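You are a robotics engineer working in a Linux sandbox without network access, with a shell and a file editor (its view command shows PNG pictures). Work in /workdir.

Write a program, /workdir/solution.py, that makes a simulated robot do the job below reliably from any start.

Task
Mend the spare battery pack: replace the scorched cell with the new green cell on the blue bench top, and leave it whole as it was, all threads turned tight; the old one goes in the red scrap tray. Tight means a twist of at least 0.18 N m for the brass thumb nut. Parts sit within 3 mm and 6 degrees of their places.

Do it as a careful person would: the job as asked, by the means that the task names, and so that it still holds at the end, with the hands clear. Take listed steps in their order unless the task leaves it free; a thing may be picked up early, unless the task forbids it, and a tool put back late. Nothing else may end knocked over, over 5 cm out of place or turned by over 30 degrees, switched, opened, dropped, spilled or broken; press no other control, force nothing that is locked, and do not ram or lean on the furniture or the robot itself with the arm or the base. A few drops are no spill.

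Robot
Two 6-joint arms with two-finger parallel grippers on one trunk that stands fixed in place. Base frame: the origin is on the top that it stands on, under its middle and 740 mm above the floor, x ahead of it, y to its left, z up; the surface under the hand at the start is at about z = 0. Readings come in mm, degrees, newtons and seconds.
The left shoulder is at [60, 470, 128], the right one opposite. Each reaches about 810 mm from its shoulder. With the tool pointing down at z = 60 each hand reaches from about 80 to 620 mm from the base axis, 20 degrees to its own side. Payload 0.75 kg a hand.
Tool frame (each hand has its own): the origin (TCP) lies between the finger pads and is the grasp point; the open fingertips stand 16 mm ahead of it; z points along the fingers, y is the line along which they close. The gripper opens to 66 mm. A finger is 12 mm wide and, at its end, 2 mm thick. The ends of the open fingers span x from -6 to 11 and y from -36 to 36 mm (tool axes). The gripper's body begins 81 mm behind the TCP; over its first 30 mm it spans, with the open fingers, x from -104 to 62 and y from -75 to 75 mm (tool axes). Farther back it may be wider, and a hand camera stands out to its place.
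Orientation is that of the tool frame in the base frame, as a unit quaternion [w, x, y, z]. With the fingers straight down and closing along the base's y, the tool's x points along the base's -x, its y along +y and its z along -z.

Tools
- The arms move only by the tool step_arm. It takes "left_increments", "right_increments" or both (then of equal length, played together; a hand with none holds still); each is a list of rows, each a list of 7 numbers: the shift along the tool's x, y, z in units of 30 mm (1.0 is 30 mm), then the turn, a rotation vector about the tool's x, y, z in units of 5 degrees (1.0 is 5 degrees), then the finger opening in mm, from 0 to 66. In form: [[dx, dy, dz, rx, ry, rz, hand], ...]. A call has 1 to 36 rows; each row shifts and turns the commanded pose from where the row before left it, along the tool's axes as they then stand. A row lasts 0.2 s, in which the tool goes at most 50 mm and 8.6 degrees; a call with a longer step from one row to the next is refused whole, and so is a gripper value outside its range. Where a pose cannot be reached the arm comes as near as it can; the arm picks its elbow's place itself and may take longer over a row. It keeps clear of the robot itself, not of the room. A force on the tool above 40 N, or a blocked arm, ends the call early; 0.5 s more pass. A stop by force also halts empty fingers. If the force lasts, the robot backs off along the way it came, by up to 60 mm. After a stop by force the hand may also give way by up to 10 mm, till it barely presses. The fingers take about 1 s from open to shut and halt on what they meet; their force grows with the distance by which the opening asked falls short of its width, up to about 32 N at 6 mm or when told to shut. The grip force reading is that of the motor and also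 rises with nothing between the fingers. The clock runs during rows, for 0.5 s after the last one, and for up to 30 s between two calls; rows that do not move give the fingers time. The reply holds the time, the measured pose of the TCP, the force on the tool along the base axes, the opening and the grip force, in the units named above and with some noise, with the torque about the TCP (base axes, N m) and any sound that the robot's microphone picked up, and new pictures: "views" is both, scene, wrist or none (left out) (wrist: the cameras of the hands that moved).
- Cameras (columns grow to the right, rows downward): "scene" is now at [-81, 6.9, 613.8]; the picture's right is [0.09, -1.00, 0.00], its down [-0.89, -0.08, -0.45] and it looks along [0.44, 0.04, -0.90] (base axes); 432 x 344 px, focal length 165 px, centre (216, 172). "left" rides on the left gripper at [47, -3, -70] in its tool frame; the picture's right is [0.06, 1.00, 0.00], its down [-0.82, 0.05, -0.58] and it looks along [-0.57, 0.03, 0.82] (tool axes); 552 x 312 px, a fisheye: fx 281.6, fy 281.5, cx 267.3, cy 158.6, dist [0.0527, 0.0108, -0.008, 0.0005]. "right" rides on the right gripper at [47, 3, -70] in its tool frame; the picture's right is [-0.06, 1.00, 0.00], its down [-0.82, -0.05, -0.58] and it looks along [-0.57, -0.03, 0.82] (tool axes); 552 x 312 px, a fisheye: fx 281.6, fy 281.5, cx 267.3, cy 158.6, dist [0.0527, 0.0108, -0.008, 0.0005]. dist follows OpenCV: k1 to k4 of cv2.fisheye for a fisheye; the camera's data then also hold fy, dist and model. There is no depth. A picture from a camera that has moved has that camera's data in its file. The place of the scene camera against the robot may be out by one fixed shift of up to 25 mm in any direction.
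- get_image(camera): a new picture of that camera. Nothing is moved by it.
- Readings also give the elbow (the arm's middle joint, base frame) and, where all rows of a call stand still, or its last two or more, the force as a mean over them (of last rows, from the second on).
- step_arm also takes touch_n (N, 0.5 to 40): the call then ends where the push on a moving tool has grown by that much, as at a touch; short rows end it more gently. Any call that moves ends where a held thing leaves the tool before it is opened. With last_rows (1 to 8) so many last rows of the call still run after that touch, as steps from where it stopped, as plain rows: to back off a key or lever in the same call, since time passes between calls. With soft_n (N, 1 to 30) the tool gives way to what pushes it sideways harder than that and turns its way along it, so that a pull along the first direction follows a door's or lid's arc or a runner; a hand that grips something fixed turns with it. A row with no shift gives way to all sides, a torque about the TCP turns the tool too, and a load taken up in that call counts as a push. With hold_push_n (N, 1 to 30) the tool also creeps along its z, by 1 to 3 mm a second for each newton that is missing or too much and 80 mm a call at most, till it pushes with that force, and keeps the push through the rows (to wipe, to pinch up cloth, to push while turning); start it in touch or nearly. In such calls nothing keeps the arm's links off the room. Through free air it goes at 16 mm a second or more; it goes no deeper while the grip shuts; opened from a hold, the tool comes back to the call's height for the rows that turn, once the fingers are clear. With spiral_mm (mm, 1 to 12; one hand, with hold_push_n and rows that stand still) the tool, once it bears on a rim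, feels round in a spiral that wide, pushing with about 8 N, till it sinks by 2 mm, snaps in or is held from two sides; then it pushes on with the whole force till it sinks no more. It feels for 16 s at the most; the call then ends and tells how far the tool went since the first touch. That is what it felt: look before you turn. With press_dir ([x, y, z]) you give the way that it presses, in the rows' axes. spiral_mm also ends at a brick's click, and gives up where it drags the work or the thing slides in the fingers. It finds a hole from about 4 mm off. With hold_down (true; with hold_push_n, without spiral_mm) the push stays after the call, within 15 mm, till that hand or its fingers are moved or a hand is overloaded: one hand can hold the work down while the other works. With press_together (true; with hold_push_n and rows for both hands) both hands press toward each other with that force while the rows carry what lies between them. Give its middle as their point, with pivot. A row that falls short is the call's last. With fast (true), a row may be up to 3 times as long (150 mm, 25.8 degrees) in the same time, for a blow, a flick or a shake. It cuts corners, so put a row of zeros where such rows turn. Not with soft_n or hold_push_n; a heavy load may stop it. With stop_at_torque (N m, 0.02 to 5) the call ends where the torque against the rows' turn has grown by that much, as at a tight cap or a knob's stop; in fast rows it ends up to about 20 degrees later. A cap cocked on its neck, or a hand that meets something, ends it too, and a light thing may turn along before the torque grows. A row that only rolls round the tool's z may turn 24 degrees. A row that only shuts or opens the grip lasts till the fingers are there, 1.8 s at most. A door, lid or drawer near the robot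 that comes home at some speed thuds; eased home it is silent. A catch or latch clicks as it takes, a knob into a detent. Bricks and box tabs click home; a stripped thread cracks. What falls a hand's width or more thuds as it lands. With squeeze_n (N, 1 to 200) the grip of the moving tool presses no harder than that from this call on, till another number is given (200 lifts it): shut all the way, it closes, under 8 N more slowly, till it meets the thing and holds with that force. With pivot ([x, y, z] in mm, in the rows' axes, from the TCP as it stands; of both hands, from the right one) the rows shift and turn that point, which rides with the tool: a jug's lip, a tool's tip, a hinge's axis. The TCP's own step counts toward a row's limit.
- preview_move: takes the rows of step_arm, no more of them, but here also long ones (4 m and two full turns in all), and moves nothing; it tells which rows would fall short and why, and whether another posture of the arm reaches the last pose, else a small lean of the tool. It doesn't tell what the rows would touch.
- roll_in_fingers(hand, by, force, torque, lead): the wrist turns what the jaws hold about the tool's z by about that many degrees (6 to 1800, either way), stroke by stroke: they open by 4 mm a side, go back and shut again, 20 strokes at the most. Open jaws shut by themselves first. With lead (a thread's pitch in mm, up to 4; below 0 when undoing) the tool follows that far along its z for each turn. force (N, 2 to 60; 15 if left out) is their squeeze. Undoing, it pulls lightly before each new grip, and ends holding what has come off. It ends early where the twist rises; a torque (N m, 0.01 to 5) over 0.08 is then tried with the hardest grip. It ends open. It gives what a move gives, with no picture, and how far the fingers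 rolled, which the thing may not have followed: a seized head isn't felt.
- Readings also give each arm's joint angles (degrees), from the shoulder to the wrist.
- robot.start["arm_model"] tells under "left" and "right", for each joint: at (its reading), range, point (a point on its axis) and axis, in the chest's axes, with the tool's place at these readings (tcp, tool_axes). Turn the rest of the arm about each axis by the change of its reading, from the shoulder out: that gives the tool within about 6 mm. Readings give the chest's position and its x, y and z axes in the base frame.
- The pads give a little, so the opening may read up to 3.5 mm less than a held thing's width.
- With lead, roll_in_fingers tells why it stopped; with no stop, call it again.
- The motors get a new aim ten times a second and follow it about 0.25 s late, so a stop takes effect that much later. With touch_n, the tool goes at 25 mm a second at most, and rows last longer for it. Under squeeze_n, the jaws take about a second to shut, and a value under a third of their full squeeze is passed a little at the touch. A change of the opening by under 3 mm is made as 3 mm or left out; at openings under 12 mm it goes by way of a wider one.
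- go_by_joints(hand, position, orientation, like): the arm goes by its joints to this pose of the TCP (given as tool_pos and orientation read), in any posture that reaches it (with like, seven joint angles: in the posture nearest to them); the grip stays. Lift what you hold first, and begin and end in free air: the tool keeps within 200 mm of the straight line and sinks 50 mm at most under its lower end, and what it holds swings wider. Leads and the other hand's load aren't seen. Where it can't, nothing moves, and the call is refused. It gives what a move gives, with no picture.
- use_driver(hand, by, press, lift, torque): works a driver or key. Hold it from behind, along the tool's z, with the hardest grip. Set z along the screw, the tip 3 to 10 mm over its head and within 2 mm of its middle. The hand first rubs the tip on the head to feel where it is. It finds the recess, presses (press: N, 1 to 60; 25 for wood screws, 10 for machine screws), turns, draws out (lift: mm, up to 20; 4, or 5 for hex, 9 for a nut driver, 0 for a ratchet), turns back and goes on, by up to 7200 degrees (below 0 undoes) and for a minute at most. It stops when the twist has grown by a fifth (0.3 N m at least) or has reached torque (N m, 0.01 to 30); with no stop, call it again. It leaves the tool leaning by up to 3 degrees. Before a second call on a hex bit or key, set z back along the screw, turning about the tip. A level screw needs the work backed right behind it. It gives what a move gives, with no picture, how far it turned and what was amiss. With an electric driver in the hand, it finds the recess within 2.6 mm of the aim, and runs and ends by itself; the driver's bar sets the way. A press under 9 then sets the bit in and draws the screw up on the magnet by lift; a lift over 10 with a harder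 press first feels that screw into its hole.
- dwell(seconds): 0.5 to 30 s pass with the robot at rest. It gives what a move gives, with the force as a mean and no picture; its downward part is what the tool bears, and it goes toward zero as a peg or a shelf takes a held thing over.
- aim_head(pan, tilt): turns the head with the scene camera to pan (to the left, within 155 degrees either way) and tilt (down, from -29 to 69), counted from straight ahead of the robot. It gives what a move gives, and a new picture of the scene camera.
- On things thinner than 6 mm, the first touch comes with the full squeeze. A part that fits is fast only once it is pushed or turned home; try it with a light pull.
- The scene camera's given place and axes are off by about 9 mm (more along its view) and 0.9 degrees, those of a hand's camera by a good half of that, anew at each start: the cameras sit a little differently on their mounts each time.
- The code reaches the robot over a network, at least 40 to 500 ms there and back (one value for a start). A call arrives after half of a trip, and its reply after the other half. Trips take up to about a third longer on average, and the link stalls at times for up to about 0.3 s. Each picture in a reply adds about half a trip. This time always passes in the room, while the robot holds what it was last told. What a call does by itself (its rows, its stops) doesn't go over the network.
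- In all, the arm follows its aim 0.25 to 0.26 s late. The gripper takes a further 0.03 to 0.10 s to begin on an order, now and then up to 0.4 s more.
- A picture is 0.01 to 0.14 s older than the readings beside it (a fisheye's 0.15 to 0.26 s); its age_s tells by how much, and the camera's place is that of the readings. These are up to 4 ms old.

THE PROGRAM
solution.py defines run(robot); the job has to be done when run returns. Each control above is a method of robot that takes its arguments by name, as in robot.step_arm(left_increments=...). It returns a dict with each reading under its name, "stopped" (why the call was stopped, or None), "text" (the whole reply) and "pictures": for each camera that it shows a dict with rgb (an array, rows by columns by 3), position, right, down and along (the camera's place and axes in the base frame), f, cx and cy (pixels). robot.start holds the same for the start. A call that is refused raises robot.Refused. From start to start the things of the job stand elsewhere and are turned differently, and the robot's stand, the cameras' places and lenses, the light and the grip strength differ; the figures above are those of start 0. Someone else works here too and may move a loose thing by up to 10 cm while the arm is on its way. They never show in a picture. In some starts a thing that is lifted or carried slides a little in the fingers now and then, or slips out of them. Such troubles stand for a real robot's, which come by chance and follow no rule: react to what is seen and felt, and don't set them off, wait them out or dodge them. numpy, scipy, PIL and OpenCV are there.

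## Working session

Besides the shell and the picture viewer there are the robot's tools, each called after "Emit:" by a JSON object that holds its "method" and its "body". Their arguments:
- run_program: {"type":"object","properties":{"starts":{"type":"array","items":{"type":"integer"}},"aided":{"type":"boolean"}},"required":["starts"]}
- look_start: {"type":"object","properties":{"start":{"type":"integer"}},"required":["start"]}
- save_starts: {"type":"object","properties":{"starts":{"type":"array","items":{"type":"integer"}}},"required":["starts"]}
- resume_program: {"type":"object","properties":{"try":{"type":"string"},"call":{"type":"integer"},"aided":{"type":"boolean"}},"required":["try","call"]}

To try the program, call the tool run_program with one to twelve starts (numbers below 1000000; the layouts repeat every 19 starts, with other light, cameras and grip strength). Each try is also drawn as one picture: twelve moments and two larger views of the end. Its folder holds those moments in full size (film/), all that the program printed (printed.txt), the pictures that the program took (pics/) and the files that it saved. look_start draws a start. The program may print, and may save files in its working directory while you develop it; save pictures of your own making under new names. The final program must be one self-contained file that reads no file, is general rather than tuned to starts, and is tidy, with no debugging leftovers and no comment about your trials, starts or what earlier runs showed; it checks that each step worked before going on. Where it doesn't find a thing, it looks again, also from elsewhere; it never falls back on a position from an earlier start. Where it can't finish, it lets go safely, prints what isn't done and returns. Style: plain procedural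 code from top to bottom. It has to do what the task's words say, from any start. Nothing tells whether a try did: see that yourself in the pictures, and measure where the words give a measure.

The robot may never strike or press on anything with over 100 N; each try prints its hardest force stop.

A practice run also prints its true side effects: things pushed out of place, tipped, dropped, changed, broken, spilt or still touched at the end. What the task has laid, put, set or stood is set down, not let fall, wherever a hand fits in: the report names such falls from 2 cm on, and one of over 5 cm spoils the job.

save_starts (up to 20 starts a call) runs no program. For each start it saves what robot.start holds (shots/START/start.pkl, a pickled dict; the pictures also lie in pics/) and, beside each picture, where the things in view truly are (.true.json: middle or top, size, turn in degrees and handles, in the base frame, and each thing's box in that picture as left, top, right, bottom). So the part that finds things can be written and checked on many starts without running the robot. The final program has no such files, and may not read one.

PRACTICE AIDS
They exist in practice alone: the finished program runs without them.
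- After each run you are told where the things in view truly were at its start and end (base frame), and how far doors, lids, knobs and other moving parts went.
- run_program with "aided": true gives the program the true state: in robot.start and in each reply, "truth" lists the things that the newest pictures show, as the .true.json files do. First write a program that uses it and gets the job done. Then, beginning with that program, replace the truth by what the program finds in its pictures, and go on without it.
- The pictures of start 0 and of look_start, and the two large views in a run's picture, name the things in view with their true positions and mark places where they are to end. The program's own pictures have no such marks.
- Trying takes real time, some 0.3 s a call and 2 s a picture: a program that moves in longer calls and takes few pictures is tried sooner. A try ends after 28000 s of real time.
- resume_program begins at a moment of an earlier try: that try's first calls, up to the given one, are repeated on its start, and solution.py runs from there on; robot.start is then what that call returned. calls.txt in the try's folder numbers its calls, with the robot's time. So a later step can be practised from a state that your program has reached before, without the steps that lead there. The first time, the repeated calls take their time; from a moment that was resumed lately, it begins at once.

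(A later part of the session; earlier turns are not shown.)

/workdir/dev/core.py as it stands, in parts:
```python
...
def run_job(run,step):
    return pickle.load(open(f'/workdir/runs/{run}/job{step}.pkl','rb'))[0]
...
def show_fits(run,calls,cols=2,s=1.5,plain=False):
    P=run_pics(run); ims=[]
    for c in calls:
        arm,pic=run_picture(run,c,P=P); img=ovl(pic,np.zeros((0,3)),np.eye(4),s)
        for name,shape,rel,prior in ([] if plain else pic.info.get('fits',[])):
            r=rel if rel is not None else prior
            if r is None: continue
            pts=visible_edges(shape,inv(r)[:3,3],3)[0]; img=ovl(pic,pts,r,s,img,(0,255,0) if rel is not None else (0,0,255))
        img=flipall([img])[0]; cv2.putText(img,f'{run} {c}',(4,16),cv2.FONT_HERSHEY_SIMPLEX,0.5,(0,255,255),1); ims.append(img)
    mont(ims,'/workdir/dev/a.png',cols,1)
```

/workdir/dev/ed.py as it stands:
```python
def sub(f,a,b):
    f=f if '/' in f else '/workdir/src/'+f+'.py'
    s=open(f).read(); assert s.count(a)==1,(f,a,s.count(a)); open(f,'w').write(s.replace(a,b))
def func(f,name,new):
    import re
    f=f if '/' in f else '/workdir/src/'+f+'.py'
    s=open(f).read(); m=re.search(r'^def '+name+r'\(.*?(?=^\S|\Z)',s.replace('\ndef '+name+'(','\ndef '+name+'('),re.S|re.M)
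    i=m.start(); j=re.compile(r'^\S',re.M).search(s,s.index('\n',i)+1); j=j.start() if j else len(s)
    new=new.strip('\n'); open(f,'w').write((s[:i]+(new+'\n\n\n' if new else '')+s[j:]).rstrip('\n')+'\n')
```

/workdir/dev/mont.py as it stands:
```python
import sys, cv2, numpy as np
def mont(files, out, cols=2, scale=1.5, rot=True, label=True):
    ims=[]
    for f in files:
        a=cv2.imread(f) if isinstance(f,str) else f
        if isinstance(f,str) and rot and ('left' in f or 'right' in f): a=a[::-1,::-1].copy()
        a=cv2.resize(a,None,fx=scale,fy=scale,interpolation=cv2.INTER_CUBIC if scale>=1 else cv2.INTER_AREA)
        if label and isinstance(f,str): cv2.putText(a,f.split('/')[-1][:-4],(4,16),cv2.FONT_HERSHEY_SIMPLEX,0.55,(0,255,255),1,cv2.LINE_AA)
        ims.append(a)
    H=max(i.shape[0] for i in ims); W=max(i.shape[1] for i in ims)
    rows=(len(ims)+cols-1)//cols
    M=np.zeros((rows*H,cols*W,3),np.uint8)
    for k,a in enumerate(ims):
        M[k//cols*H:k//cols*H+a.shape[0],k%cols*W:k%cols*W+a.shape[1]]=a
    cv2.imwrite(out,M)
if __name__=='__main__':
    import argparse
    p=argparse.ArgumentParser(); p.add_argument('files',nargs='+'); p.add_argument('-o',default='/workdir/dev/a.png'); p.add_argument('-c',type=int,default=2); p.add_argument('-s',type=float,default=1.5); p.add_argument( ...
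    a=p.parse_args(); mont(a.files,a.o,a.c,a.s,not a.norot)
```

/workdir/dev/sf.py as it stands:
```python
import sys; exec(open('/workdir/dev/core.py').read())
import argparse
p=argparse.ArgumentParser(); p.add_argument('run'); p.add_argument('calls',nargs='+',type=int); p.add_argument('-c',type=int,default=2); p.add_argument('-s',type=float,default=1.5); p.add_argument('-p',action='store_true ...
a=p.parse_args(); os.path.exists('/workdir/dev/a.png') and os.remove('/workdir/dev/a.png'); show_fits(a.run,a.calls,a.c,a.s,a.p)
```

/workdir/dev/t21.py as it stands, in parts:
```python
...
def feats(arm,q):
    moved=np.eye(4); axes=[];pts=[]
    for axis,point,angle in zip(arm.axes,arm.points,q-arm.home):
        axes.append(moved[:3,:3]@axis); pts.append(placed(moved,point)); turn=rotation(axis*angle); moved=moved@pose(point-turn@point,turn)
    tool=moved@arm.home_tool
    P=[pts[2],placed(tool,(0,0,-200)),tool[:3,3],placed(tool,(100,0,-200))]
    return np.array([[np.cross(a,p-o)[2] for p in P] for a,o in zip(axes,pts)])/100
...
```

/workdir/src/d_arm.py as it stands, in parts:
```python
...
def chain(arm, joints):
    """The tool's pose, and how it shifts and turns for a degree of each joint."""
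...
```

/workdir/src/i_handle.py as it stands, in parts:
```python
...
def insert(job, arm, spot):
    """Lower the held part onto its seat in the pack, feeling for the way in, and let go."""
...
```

View /workdir/dev/a.png

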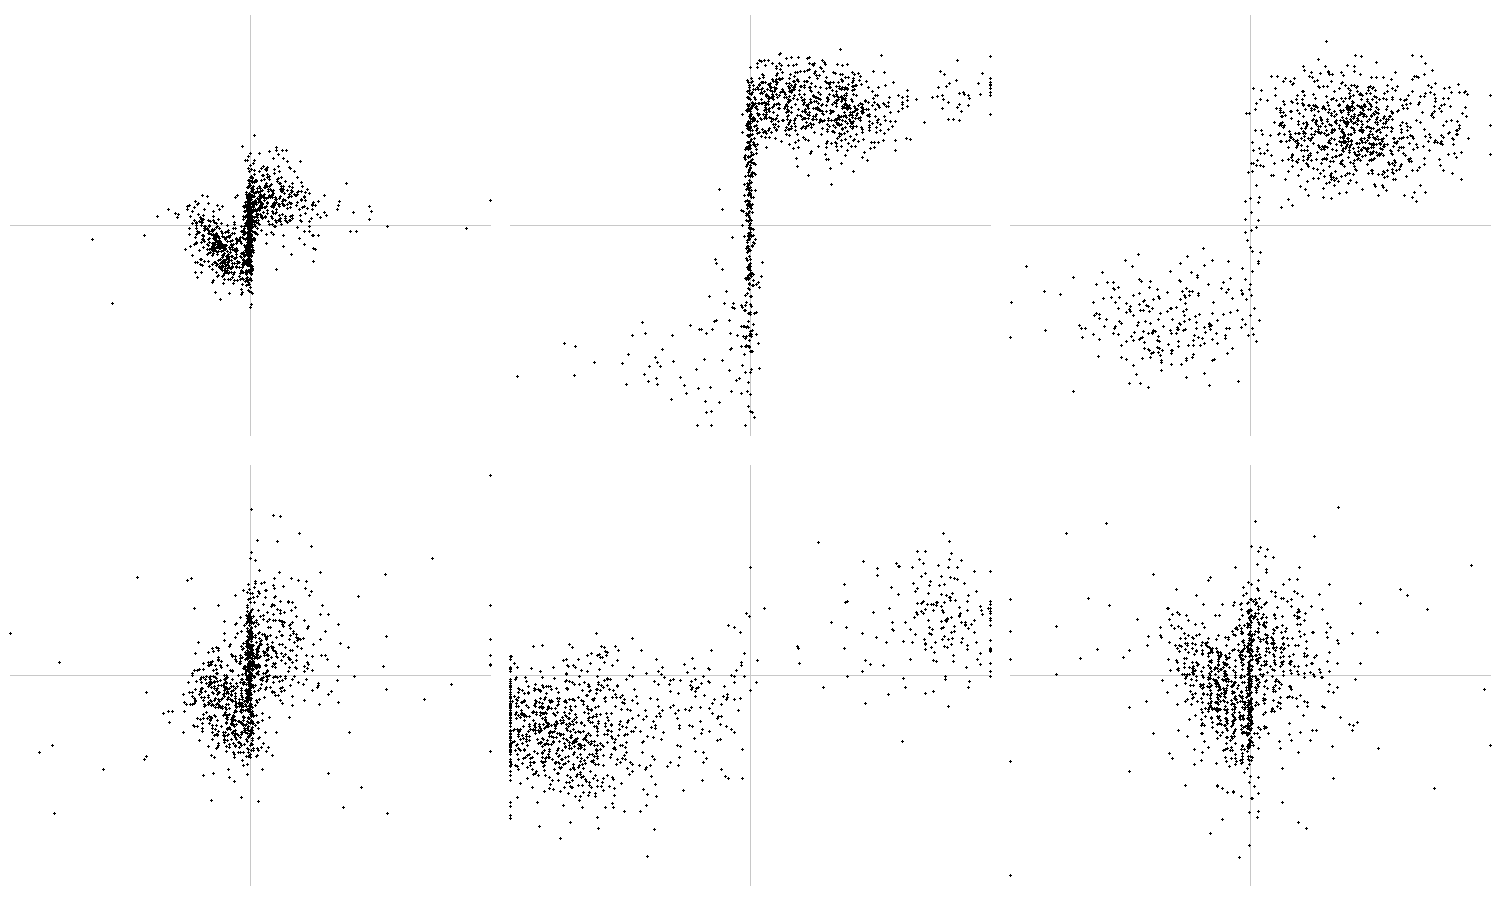

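```bash
cd /workdir; cat > dev/t25.py <<'E'
exec(open('/workdir/dev/core.py').read())
S,L,D,O,F,Q=pickle.load(open('/workdir/dev/fr.pkl','rb'))
R=np.zeros_like(O)
for j in range(6):
    X=np.c_[np.sign(D[:,j]),F[:,j,{0:[],1:[0,1,2],2:[1,2],3:[2],4:[2],5:[3]}[j]]]; m=abs(D[:,j])>0.15
    c=np.linalg.lstsq(X[m],O[m,j],rcond=None)[0]; R[:,j]=np.where(m,O[:,j]-X@c,np.nan)
C=np.zeros((6,6))
for a in range(6):
    for b in range(6):
        m=np.isfinite(R[:,a]+R[:,b]); C[a,b]=np.corrcoef(R[m,a],R[m,b])[0,1]
print(C)
jobs={s:run_job(f'020_start{s}',0) for s in set(S)}
m=np.isfinite(R).all(1); print(m.sum()); G=[];P=[]
for s,l,q,o,r in zip(S[m],L[m],Q[m],O[m],R[m]):
    arm=jobs[s].left if l else jobs[s].right; t,J=chain(arm,q+o); G.append(J@r); P.append(t[:3,3])
G=np.array(G);P=np.array(P); print(G.std(0)); print(np.corrcoef(G.T))
for k in range(3): print(k,np.corrcoef(G[:,k],P[:,k]-np.round(P[:,k]))[0,1])
# serial correlation
for j in range(6):
    m=np.isfinite(R[1:,j]+R[:-1,j]); print(j,np.corrcoef(R[1:,j][m],R[:-1,j][m])[0,1].round(2),end='; ')
E
python3 dev/t25.py; python3 -c "
import pickle; s=pickle.load(open('/workdir/shots/0/start.pkl','rb')); print(s['arm_model']['left'])"
```

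```text
[[ 1.   -0.11  0.03 -0.61 -0.12  0.56]
 [-0.11  1.   -0.57  0.04  0.62 -0.03]
 [ 0.03 -0.57  1.    0.06 -0.82 -0.11]
 [-0.61  0.04  0.06  1.    0.07 -0.69]
 [-0.12  0.62 -0.82  0.07  1.    0.03]
 [ 0.56 -0.03 -0.11 -0.69  0.03  1.  ]]
195
[0.49 0.37 0.6  0.16 0.15 0.16]
[[ 1.    0.    0.13  0.06 -0.33 -0.13]
 [ 0.    1.   -0.12  0.06  0.03 -0.1 ]
 [ 0.13 -0.12  1.   -0.07 -0.18 -0.16]
 [ 0.06  0.06 -0.07  1.   -0.09 -0.15]
 [-0.33  0.03 -0.18 -0.09  1.    0.19]
 [-0.13 -0.1  -0.16 -0.15  0.19  1.  ]]
0 -0.05360628309926402
1 -0.004989126805919303
2 -0.05499183972213113
0 0.11; 1 0.15; 2 0.2; 3 0.23; 4 0.16; 5 0.21; {'at': [49.38, 1.59, 0.0, 75.8, -0.02, 103.44, 49.2], 'range': [[-175.0, 175.0], [-104.0, 70.0], [0.0, 0.0], [2.0, 178.0], [-175.0, 175.0], [-105.0, 126.0], [-175.0, 175.0]], 'point': [[60.0, 470.0, -48.0], [60.0, 470.0, 0.0], [60.0, 470.0, 0.0], [104.2, 418.5, 298.3], [231.3, 270.3, 341.9], [294.8, 196.3, 363.8], [293.8, 197.5, 259.0]], 'axis': [[0.0, 0.0, -1.0], [0.759, 0.6511, 0.0], [0.0, 0.0, 0.0], [0.759, 0.6511, 0.0], [-0.6354, 0.7407, -0.2183], [0.759, 0.6511, 0.0003], [0.0093, -0.0112, 0.9999]], 'slides': [False, False, False, False, False, False, False], 'tcp': [293.0, 198.5, 164.0], 'tool_axes': [[-1.0, 0.0022, 0.0085], [0.0023, 0.9999, 0.0112], [-0.0085, 0.0112, -0.9999]]}
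```

```bash
cd /workdir; cat > dev/t26.py <<'E'
exec(open('/workdir/dev/t21.py').read().split('for d in glob')[0])
A=[]
for d in glob.glob('/workdir/runs/020_start*'):
    T=pickle.load(open(d+'/trace.pkl','rb')); job=run_job(d.split('/')[-1],0)
    for z,a,b in zip(T,T[1:],T[2:]):
        if a['name']==b['name']==z['name'] and b['by'][-1]=='look' and a['by'][-1]=='settle':
            arm=getattr(job,a['name']); A.append((a['joints']-z['joints'],a['aim']-a['joints'],b['aim']-b['joints'],feats(arm,a['joints']),b['t']-a['t'],chain(arm,a['joints'])[1],np.array(b['F']+b['T'])))
D,O1,O2,F,dt,J,W=[np.array(x) for x in zip(*A)]; print(dt.mean())
for j in range(6):
    X=np.c_[np.sign(D[:,j]),F[:,j,{0:[],1:[0,1],2:[1],3:[2],4:[2],5:[]}[j]]]; m=abs(D[:,j])>0.15
    tau=(J[:,:3,j]*W[:,:3]).sum(1)*57.3/1000+(J[:,3:,j]*W[:,3:]).sum(1)
    for O in (O1,O2):
        c=np.linalg.lstsq(X[m],O[m,j],rcond=None)[0]; r=O[m,j]-X[m]@c; print(j,m.sum(),c,r.std().round(3),end=' | ')
    print('corr with torque',np.corrcoef(r*X[m,0],(tau*X[:,0])[m])[0,1].round(2),'tau',(tau*X[:,0])[m].mean().round(2),(tau*X[:,0])[m].std().round(2))
E
python3 dev/t26.py
```

```text
0.8748427672955976
0 154 [0.12] 0.085 | 0 154 [0.11] 0.085 | corr with torque -0.01 tau 0.0 0.24
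1 82 [-0.23  0.11 -0.04] 0.077 | 1 82 [-0.3   0.14 -0.05] 0.082 | corr with torque 0.01 tau -0.47 0.34
2 150 [0.49 0.16] 0.121 | 2 150 [0.43 0.16] 0.119 | corr with torque -0.13 tau -0.79 0.34
3 131 [0.15 0.33] 0.178 | 3 131 [0.11 0.29] 0.178 | corr with torque -0.05 tau -0.1 0.11
4 159 [0.28 0.1 ] 0.156 | 4 159 [0.2  0.12] 0.152 | corr with torque -0.1 tau -0.01 0.4
5 129 [0.08] 0.208 | 5 129 [0.06] 0.207 | corr with torque 0.06 tau -0.01 0.03
```

```bash
cd /workdir; cat > dev/t27.py <<'E'
import pickle,numpy as np
np.set_printoptions(suppress=True, precision=2, linewidth=200)
S,L,D,O,F,Q=pickle.load(open('/workdir/dev/fr.pkl','rb'))
for j in (0,2,5):
    X=np.c_[np.sign(D[:,j]),F[:,j,{0:[],1:[0,1,2],2:[1,2],3:[2],4:[2],5:[3]}[j]]]; m=abs(D[:,j])>0.15
    c=np.linalg.lstsq(X[m],O[m,j],rcond=None)[0]; r=O[:,j]-X@c
    print(j,np.array([r[m&(S==s)].std() for s in sorted(set(S))]))
E
python3 dev/t27.py; diff runs/016_start0/solution.py runs/017_start0/solution.py | head -30; grep -n "def qfine" -A12 runs/016_start0/solution.py;  grep -v "^left_\|^right_\|^chest\|^head\|^time" runs/017_start0/printed.txt | wc -l; tail -c 1500 runs/017_start0/printed.txt
```

```text
0 [0.08 0.08 0.11 0.09 0.1  0.11 0.09 0.11 0.09 0.1  0.09 0.12]
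2 [0.16 0.15 0.13 0.13 0.14 0.13 0.12 0.15 0.14 0.16 0.16 0.13]
5 [0.19 0.19 0.21 0.16 0.18 0.31 0.22 0.23 0.29 0.21 0.22 0.25]
158,171c158,175
<     R=rz(-96)@DOWN; P=np.array([173,53,200.])
<     go(h,P,R); qc=ik(m,P,R,q6(h))
<     def gj(q,tag):
<         p,Rr=fk(m,q); x,y,z,w=Rot.from_matrix(Rr).as_quat(); t=S.last['time_s']
<         r=call('go_by_joints',hand=h,position=p.tolist(),orientation=[w,x,y,z],like=np.insert(q,2,0).tolist())
<         q1=qfine(h); data.append((tag,q.copy(),q1,r['time_s']-t))
<         if len(data)<3: print(r['text'])
<         if tag=='diag': print(tag,q-q1,round(r['time_s']-t,1))
<     back=np.array([1,-2,-1.5,1.5,1.5,1.5]); gj(qc,'first')
<     for i in range(6):
<         gj(qc+back,'back'); gj(qc,'diag')
<     for j in range(6):
<         for s in [1]*10+[-1]*14+[1]*4:
<             qc[j]+=s*(0.08,0.16,0.16,0.08,0.08,0.08)[j]; gj(qc,'creep%d'%j)
---
>     R=rz(-96)@DOWN
>     def gj(q):
>         p,Rr=fk(m,q); x,y,z,w=Rot.from_matrix(Rr).as_quat()
>         call('go_by_joints',hand=h,position=p.tolist(),orientation=[w,x,y,z],like=np.insert(q,2,0).tolist()); S.cmd[h]=(p,Rr)
>     def sa(q): go(h,*fk(m,q))
>     for P in ([173,53,160.],[200,-50,160.],[200,260,150.]):
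>         P=np.array(P); go(h,P+[0,0,30],R); q0=ik(m,P,R,q6(h)); qs=[ik(m,P+[0,0,z],R,q0) for z in (0,-2,-4,-6)]
>         up=ik(m,P+[0,0,10],R,q0)-q0; back=np.sign(up+1e-9)*np.maximum(np.abs(up),[0.7,1.5,1.3,0.8,0.9,0.9])
>         print(P,up,back,fk(m,q0+back)[0]-P)
>         for name,f,b in (('gj',gj,back),('sa',sa,back),('gj-up',gj,up)):
>             E=[]
>             for i in range(7):
>                 f(q0+b); e=[]
>                 for q in qs:
89:def qfine(h):
90-    m=S.model[h]; q0=q6(h); p,R=pose(h); p0,R0,A,Pp=fk(m,q0,True)
91-    J=np.vstack([np.radians(np.cross(A,p0-Pp).T)/0.08,A.T/0.05,np.eye(6)/0.035])
92-    e=np.r_[(p-p0)/0.08,Rot.from_matrix(R@R0.T).as_rotvec(degrees=True)/0.05,np.zeros(6)]
93-    return q0+np.linalg.lstsq(J,e,rcond=None)[0]
94-def tpose(h): return fk(S.model[h],qfine(h)+OFF[h])
95-def goP(h,p,R,tol=0.6,n=5,step_=30,**kw):
96-    m=S.model[h]; p=np.array(p,float)
97-    if not hasattr(S,'bias'): S.bias={'left':np.zeros(6),'right':np.zeros(6)}
98-    q=qfine(h); qt=ik(m,p,R,q+OFF[h])-OFF[h]; qc=ik(m,*S.cmd[h],q); v=S.verbose; S.verbose=False
99-    for i in range(n):
100-        e=qt-q; need=np.abs(e)>0.04; d=np.sign(e)*need
101-        qn=np.where(need,qt+S.bias[h]+DEAD*d*(0.5 if i==0 else 1),qc)
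30
p mean [  0.76   0.19 -11.07  -0.01] [  0.58   0.47 -13.27  -0.00] [  0.71   0.23 -13.92  -0.00] [  0.67   0.25 -14.49  -0.00]
gj-up std  [ 0.41  0.21  0.83  0.01] [ 0.27  0.23  0.84  0.02] [ 0.18  0.19  1.01  0.02] [ 0.25  0.24  1.09  0.02]
gj-up drift [ 0.00  0.00  0.00  0.00] [ 0.43  0.42  1.25  0.01] [ 0.28  0.30  1.17  0.01] [ 0.25  0.26  1.31  0.01]
[ 200.00  260.00  150.00] [-0.00 -0.52 -1.53  0.00  2.04 -0.00] [-0.70 -1.50 -1.53  0.80  2.04 -0.90] [-0.01  0.68 14.34]
gj mean [-0.01  0.80 -0.07 -0.07] [-0.22  0.65 -0.23 -0.07] [-0.12  0.48 -0.26 -0.09] [ 0.04  0.23 -0.21 -0.08]
gj std  [ 0.29  0.26  0.11  0.05] [ 0.31  0.19  0.11  0.04] [ 0.18  0.12  0.23  0.04] [ 0.21  0.11  0.27  0.04]
gj drift [ 0.00  0.00  0.00  0.00] [ 0.25  0.32  0.09  0.02] [ 0.21  0.21  0.32  0.02] [ 0.20  0.23  0.20  0.02]
sa mean [-0.02  0.76 -0.11  0.03] [ 0.03  0.60 -0.49  0.02] [-0.05  0.46 -0.32  0.02] [ 0.04  0.44 -0.38  0.02]
sa std  [ 0.81  0.57  0.94  0.11] [ 0.81  0.54  0.71  0.11] [ 0.62  0.45  0.43  0.11] [ 0.59  0.33  0.46  0.12]
sa drift [ 0.00  0.00  0.00  0.00] [ 0.28  0.40  0.56  0.02] [ 0.43  0.41  0.62  0.02] [ 0.66  0.67  0.83  0.04]
gj-up mean [-0.18  0.66 -1.38  0.19] [-0.17  0.68 -1.03  0.19] [-0.01  0.50 -0.46  0.20] [ 0.06  0.41 -0.15  0.19]
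gj-up std  [ 0.20  0.15  0.31  0.03] [ 0.15  0.15  0.24  0.03] [ 0.08  0.08  0.27  0.02] [ 0.18  0.19  0.27  0.02]
gj-up drift [ 0.00  0.00  0.00  0.00] [ 0.15  0.16  0.12  0.01] [ 0.15  0.12  0.25  0.01] [ 0.22  0.22  0.48  0.01]
```

```bash
cd /workdir; python3 - <<'E'
import pickle,numpy as np
np.set_printoptions(suppress=True, precision=2, linewidth=220)
d=pickle.load(open('runs/016_start0/d.pkl','rb'))
for j in range(6):
    r=[x for x in d if x[0]=='creep%d'%j]
    print(j,'aim',np.array([x[1][j]-r[0][1][j] for x in r])); print('   q ',np.array([x[2][j]-r[0][1][j] for x in r])); print('   others move',np.diff([x[2] for x in r],axis=0).std(0))
E
```

```text
0 aim [ 0.    0.08  0.16  0.24  0.32  0.4   0.48  0.56  0.64  0.72  0.64  0.56  0.48  0.4   0.32  0.24  0.16  0.08  0.   -0.08 -0.16 -0.24 -0.32 -0.4  -0.32 -0.24 -0.16 -0.08]
   q  [-0.01 -0.01 -0.    0.01  0.08  0.18  0.25  0.36  0.43  0.46  0.47  0.46  0.46  0.47  0.48  0.27  0.29  0.16  0.16 -0.02 -0.02 -0.16 -0.17 -0.31 -0.31 -0.31 -0.31 -0.3 ]
   others move [0.08 0.03 0.02 0.01 0.07 0.1 ]
1 aim [ 0.    0.16  0.32  0.48  0.64  0.8   0.96  1.12  1.28  1.44  1.28  1.12  0.96  0.8   0.64  0.48  0.32  0.16  0.   -0.16 -0.32 -0.48 -0.64 -0.8  -0.64 -0.48 -0.32 -0.16]
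   q  [0.4  0.42 0.46 0.84 0.94 0.96 1.06 1.44 1.53 1.56 1.55 1.57 1.59 1.57 1.57 1.59 1.59 1.58 1.56 1.55 1.53 1.09 1.07 1.04 1.02 1.07 1.01 1.  ]
   others move [0.02 0.14 0.03 0.03 0.15 0.03]
2 aim [ 0.    0.16  0.32  0.48  0.64  0.8   0.96  1.12  1.28  1.44  1.28  1.12  0.96  0.8   0.64  0.48  0.32  0.16  0.   -0.16 -0.32 -0.48 -0.64 -0.8  -0.64 -0.48 -0.32 -0.16]
   q  [ 0.41  0.54  0.53  0.55  0.91  0.91  0.93  1.47  1.51  1.53  1.57  1.56  1.56  1.55  1.23  1.23  1.06  0.83  0.83  0.6   0.43  0.23  0.21 -0.06 -0.09  0.04  0.06  0.12]
   others move [0.01 0.02 0.18 0.04 0.11 0.02]
3 aim [ 0.    0.08  0.16  0.24  0.32  0.4   0.48  0.56  0.64  0.72  0.64  0.56  0.48  0.4   0.32  0.24  0.16  0.08 -0.   -0.08 -0.16 -0.24 -0.32 -0.4  -0.32 -0.24 -0.16 -0.08]
   q  [-0.05 -0.05 -0.05 -0.05 -0.05 -0.    0.    0.44  0.44  0.44  0.44  0.44  0.44  0.44  0.44  0.27  0.26  0.26  0.26  0.26  0.1   0.04  0.04  0.05  0.05 -0.   -0.   -0.  ]
   others move [0.01 0.01 0.02 0.1  0.06 0.01]
4 aim [ 0.    0.08  0.16  0.24  0.32  0.4   0.48  0.56  0.64  0.72  0.64  0.56  0.48  0.4   0.32  0.24  0.16  0.08  0.   -0.08 -0.16 -0.24 -0.32 -0.4  -0.32 -0.24 -0.16 -0.08]
   q  [ 0.14  0.14  0.15  0.14  0.15  0.16  0.16  0.13  0.25  0.26  0.26  0.26  0.26  0.33  0.33  0.33  0.31  0.26  0.26  0.26  0.25 -0.3  -0.33 -0.33 -0.33 -0.33 -0.17 -0.16]
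   others move [0.01 0.01 0.04 0.03 0.11 0.03]
5 aim [ 0.    0.08  0.16  0.24  0.32  0.4   0.48  0.56  0.64  0.72  0.64  0.56  0.48  0.4   0.32  0.24  0.16  0.08  0.   -0.08 -0.16 -0.24 -0.32 -0.4  -0.32 -0.24 -0.16 -0.08]
   q  [-0.08 -0.08 -0.08 -0.08 -0.08  0.25  0.25  0.25  0.25  0.25  0.24  0.24  0.24  0.24  0.24  0.24  0.24  0.24 -0.16 -0.16 -0.16 -0.16 -0.16 -0.16 -0.16 -0.16 -0.16 -0.16]
   others move [0.01 0.01 0.01 0.01 0.03 0.1 ]
```

```bash
cd /workdir; cat > dev/t28.py <<'E'
import pickle,numpy as np
np.set_printoptions(suppress=True, precision=3, linewidth=200)
S,L,D,O,F,Q=pickle.load(open('/workdir/dev/fr.pkl','rb'))
for j in range(1,5):
  for fs in ([2],[1],[1,2],[0,1],[0,2]):
    if j>1 and 0 in fs or j>2 and 1 in fs: continue
    X=np.c_[np.sign(D[:,j]),F[:,j,fs]]; m=abs(D[:,j])>0.15
    c=np.linalg.lstsq(X[m],O[m,j],rcond=None)[0]; r=(O[:,j]-X@c)[m]; w=-F[m,1,1]
    print(j,fs,c,r.std().round(3),np.array([r[(w>a)&(w<a+.5)].mean() for a in (2,2.5,3,3.5,4,4.5) ]), 'right',r[~L[m]].mean().round(2))
print(np.histogram(-F[:,1,1],np.arange(2,6,.5)))
j=1; m=abs(D[:,j])>0.15
for sg in (1,-1):
  mm=m&(D[:,j]*sg>0); print(np.polyfit(-F[mm,1,1],O[mm,1],1), np.polyfit(-F[mm,1,1],O[mm,1],2))
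E
python3 dev/t28.py 2>/dev/null
```

```text
1 [2] [0.525 0.191] 0.166 [-0.137 -0.102 -0.027  0.076  0.003  0.03 ] right 0.07
1 [1] [0.575 0.217] 0.145 [-0.144 -0.085 -0.019  0.028  0.065  0.104] right 0.03
1 [1, 2] [0.573 0.198 0.017] 0.145 [-0.144 -0.086 -0.019  0.033  0.061  0.099] right 0.03
1 [0, 1] [ 0.595 -0.123  0.249] 0.133 [-0.041 -0.031 -0.009  0.025  0.008  0.021] right 0.01
1 [0, 2] [ 0.528 -0.043  0.201] 0.165 [-0.101 -0.084 -0.025  0.077 -0.021 -0.004] right 0.07
2 [2] [0.45  0.149] 0.151 [-0.054  0.008 -0.005  0.005 -0.012  0.   ] right 0.01
2 [1] [0.481 0.162] 0.146 [-0.052  0.013 -0.003 -0.012  0.004  0.026] right -0.02
2 [1, 2] [0.475 0.128 0.032] 0.146 [-0.052  0.013 -0.003 -0.007  0.001  0.022] right -0.01
3 [2] [0.123 0.385] 0.199 [-0.029 -0.001  0.017 -0.019 -0.013 -0.003] right -0.0
4 [2] [0.264 0.106] 0.182 [ 0.011 -0.041 -0.002  0.016  0.018  0.014] right 0.01
(array([ 74, 141, 334, 215, 228,  96,   0]), array([2. , 2.5, 3. , 3.5, 4. , 4.5, 5. , 5.5]))
[-0.088  0.132] [-0.008 -0.037  0.049]
[-0.478  0.277] [ 0.077 -1.003  1.15 ]
```

```bash
cd /workdir; python3 dev/sf.py 020_start9 179 181 183 193 245 248 2>&1 | tail -1; python3 dev/sf.py 020_start9 88 90 92 197 242 251 -c 2 -s 1.3
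```

```text
KeyError: 179Traceback (most recent call last):
  File "/workdir/dev/sf.py", line 4, in <module>
    a=p.parse_args(); os.path.exists('/workdir/dev/a.png') and os.remove('/workdir/dev/a.png'); show_fits(a.run,a.calls,a.c,a.s,a.p)
                                                                                                ~~~~~~~~~^^^^^^^^^^^^^^^^^^^^^^^^^^^
  File "<string>", line 41, in show_fits
  File "<string>", line 29, in run_picture
KeyError: 88
```

View /workdir/dev/a.png

```text
The path /workdir/dev/a.png does not exist. Please provide a valid path.
```

```bash
cd /workdir; python3 - <<'E'
import sys; sys.path.insert(0,'/workdir/dev')
from ed import *
sub('/workdir/dev/core.py',"    for c in calls:\n        arm,pic=run_picture","    for c in calls:\n        c=min(P,key=lambda k:abs(k-c-0.1)); arm,pic=run_picture")
E
cat > dev/t28.py <<'E'
import pickle,numpy as np
np.set_printoptions(suppress=True, precision=3, linewidth=200)
S,L,D,O,F,Q=pickle.load(open('/workdir/dev/fr.pkl','rb'))
for j in range(1,5):
    f=0.8*F[:,j,1]+0.2*F[:,j,2]; s=np.sign(D[:,j]); m=abs(D[:,j])>0.15
    for X in (np.c_[s,f],np.c_[s,f,s*abs(f)]):
        c=np.linalg.lstsq(X[m],O[m,j],rcond=None)[0]; r=(O[:,j]-X@c)[m]; w=-F[m,1,1]
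        print(j,c,r.std().round(3),np.array([r[(w>a)&(w<a+.5)].mean() for a in (2,2.5,3,3.5,4,4.5) ]), 'right',r[~L[m]].mean().round(2), 'f range',np.percentile(f,[1,50,99]))
E
python3 dev/t28.py;  python3 dev/sf.py 020_start9 86 90 92 197 242 251 -c 2 -s 1.3
```

```text
1 [0.568 0.212] 0.146 [-0.143 -0.088 -0.019  0.041  0.054  0.091] right 0.04 f range [-4.555 -3.598 -1.893]
1 [0.089 0.221 0.146] 0.114 [ 0.013  0.002  0.004  0.014 -0.028 -0.017] right 0.01 f range [-4.555 -3.598 -1.893]
2 [0.475 0.16 ] 0.146 [-0.052  0.013 -0.003 -0.007  0.001  0.022] right -0.01 f range [-3.163 -2.863 -2.18 ]
2 [0.203 0.157 0.096] 0.144 [-0.048  0.021  0.005 -0.006 -0.007  0.011] right -0.0 f range [-3.163 -2.863 -2.18 ]
3 [0.123 1.941] 0.199 [-0.029 -0.001  0.016 -0.019 -0.014 -0.003] right -0.01 f range [-0.019  0.013  0.119]
3 [ 0.131  2.01  -0.291] 0.198 [-0.029 -0.001  0.017 -0.018 -0.013 -0.002] right -0.0 f range [-0.019  0.013  0.119]
4 [0.264 0.535] 0.182 [ 0.011 -0.041 -0.002  0.016  0.018  0.014] right 0.01 f range [-0.229 -0.004  0.047]
4 [ 0.275  0.68  -0.383] 0.181 [ 0.015 -0.039  0.002  0.016  0.022  0.018] right 0.01 f range [-0.229 -0.004  0.047]
```

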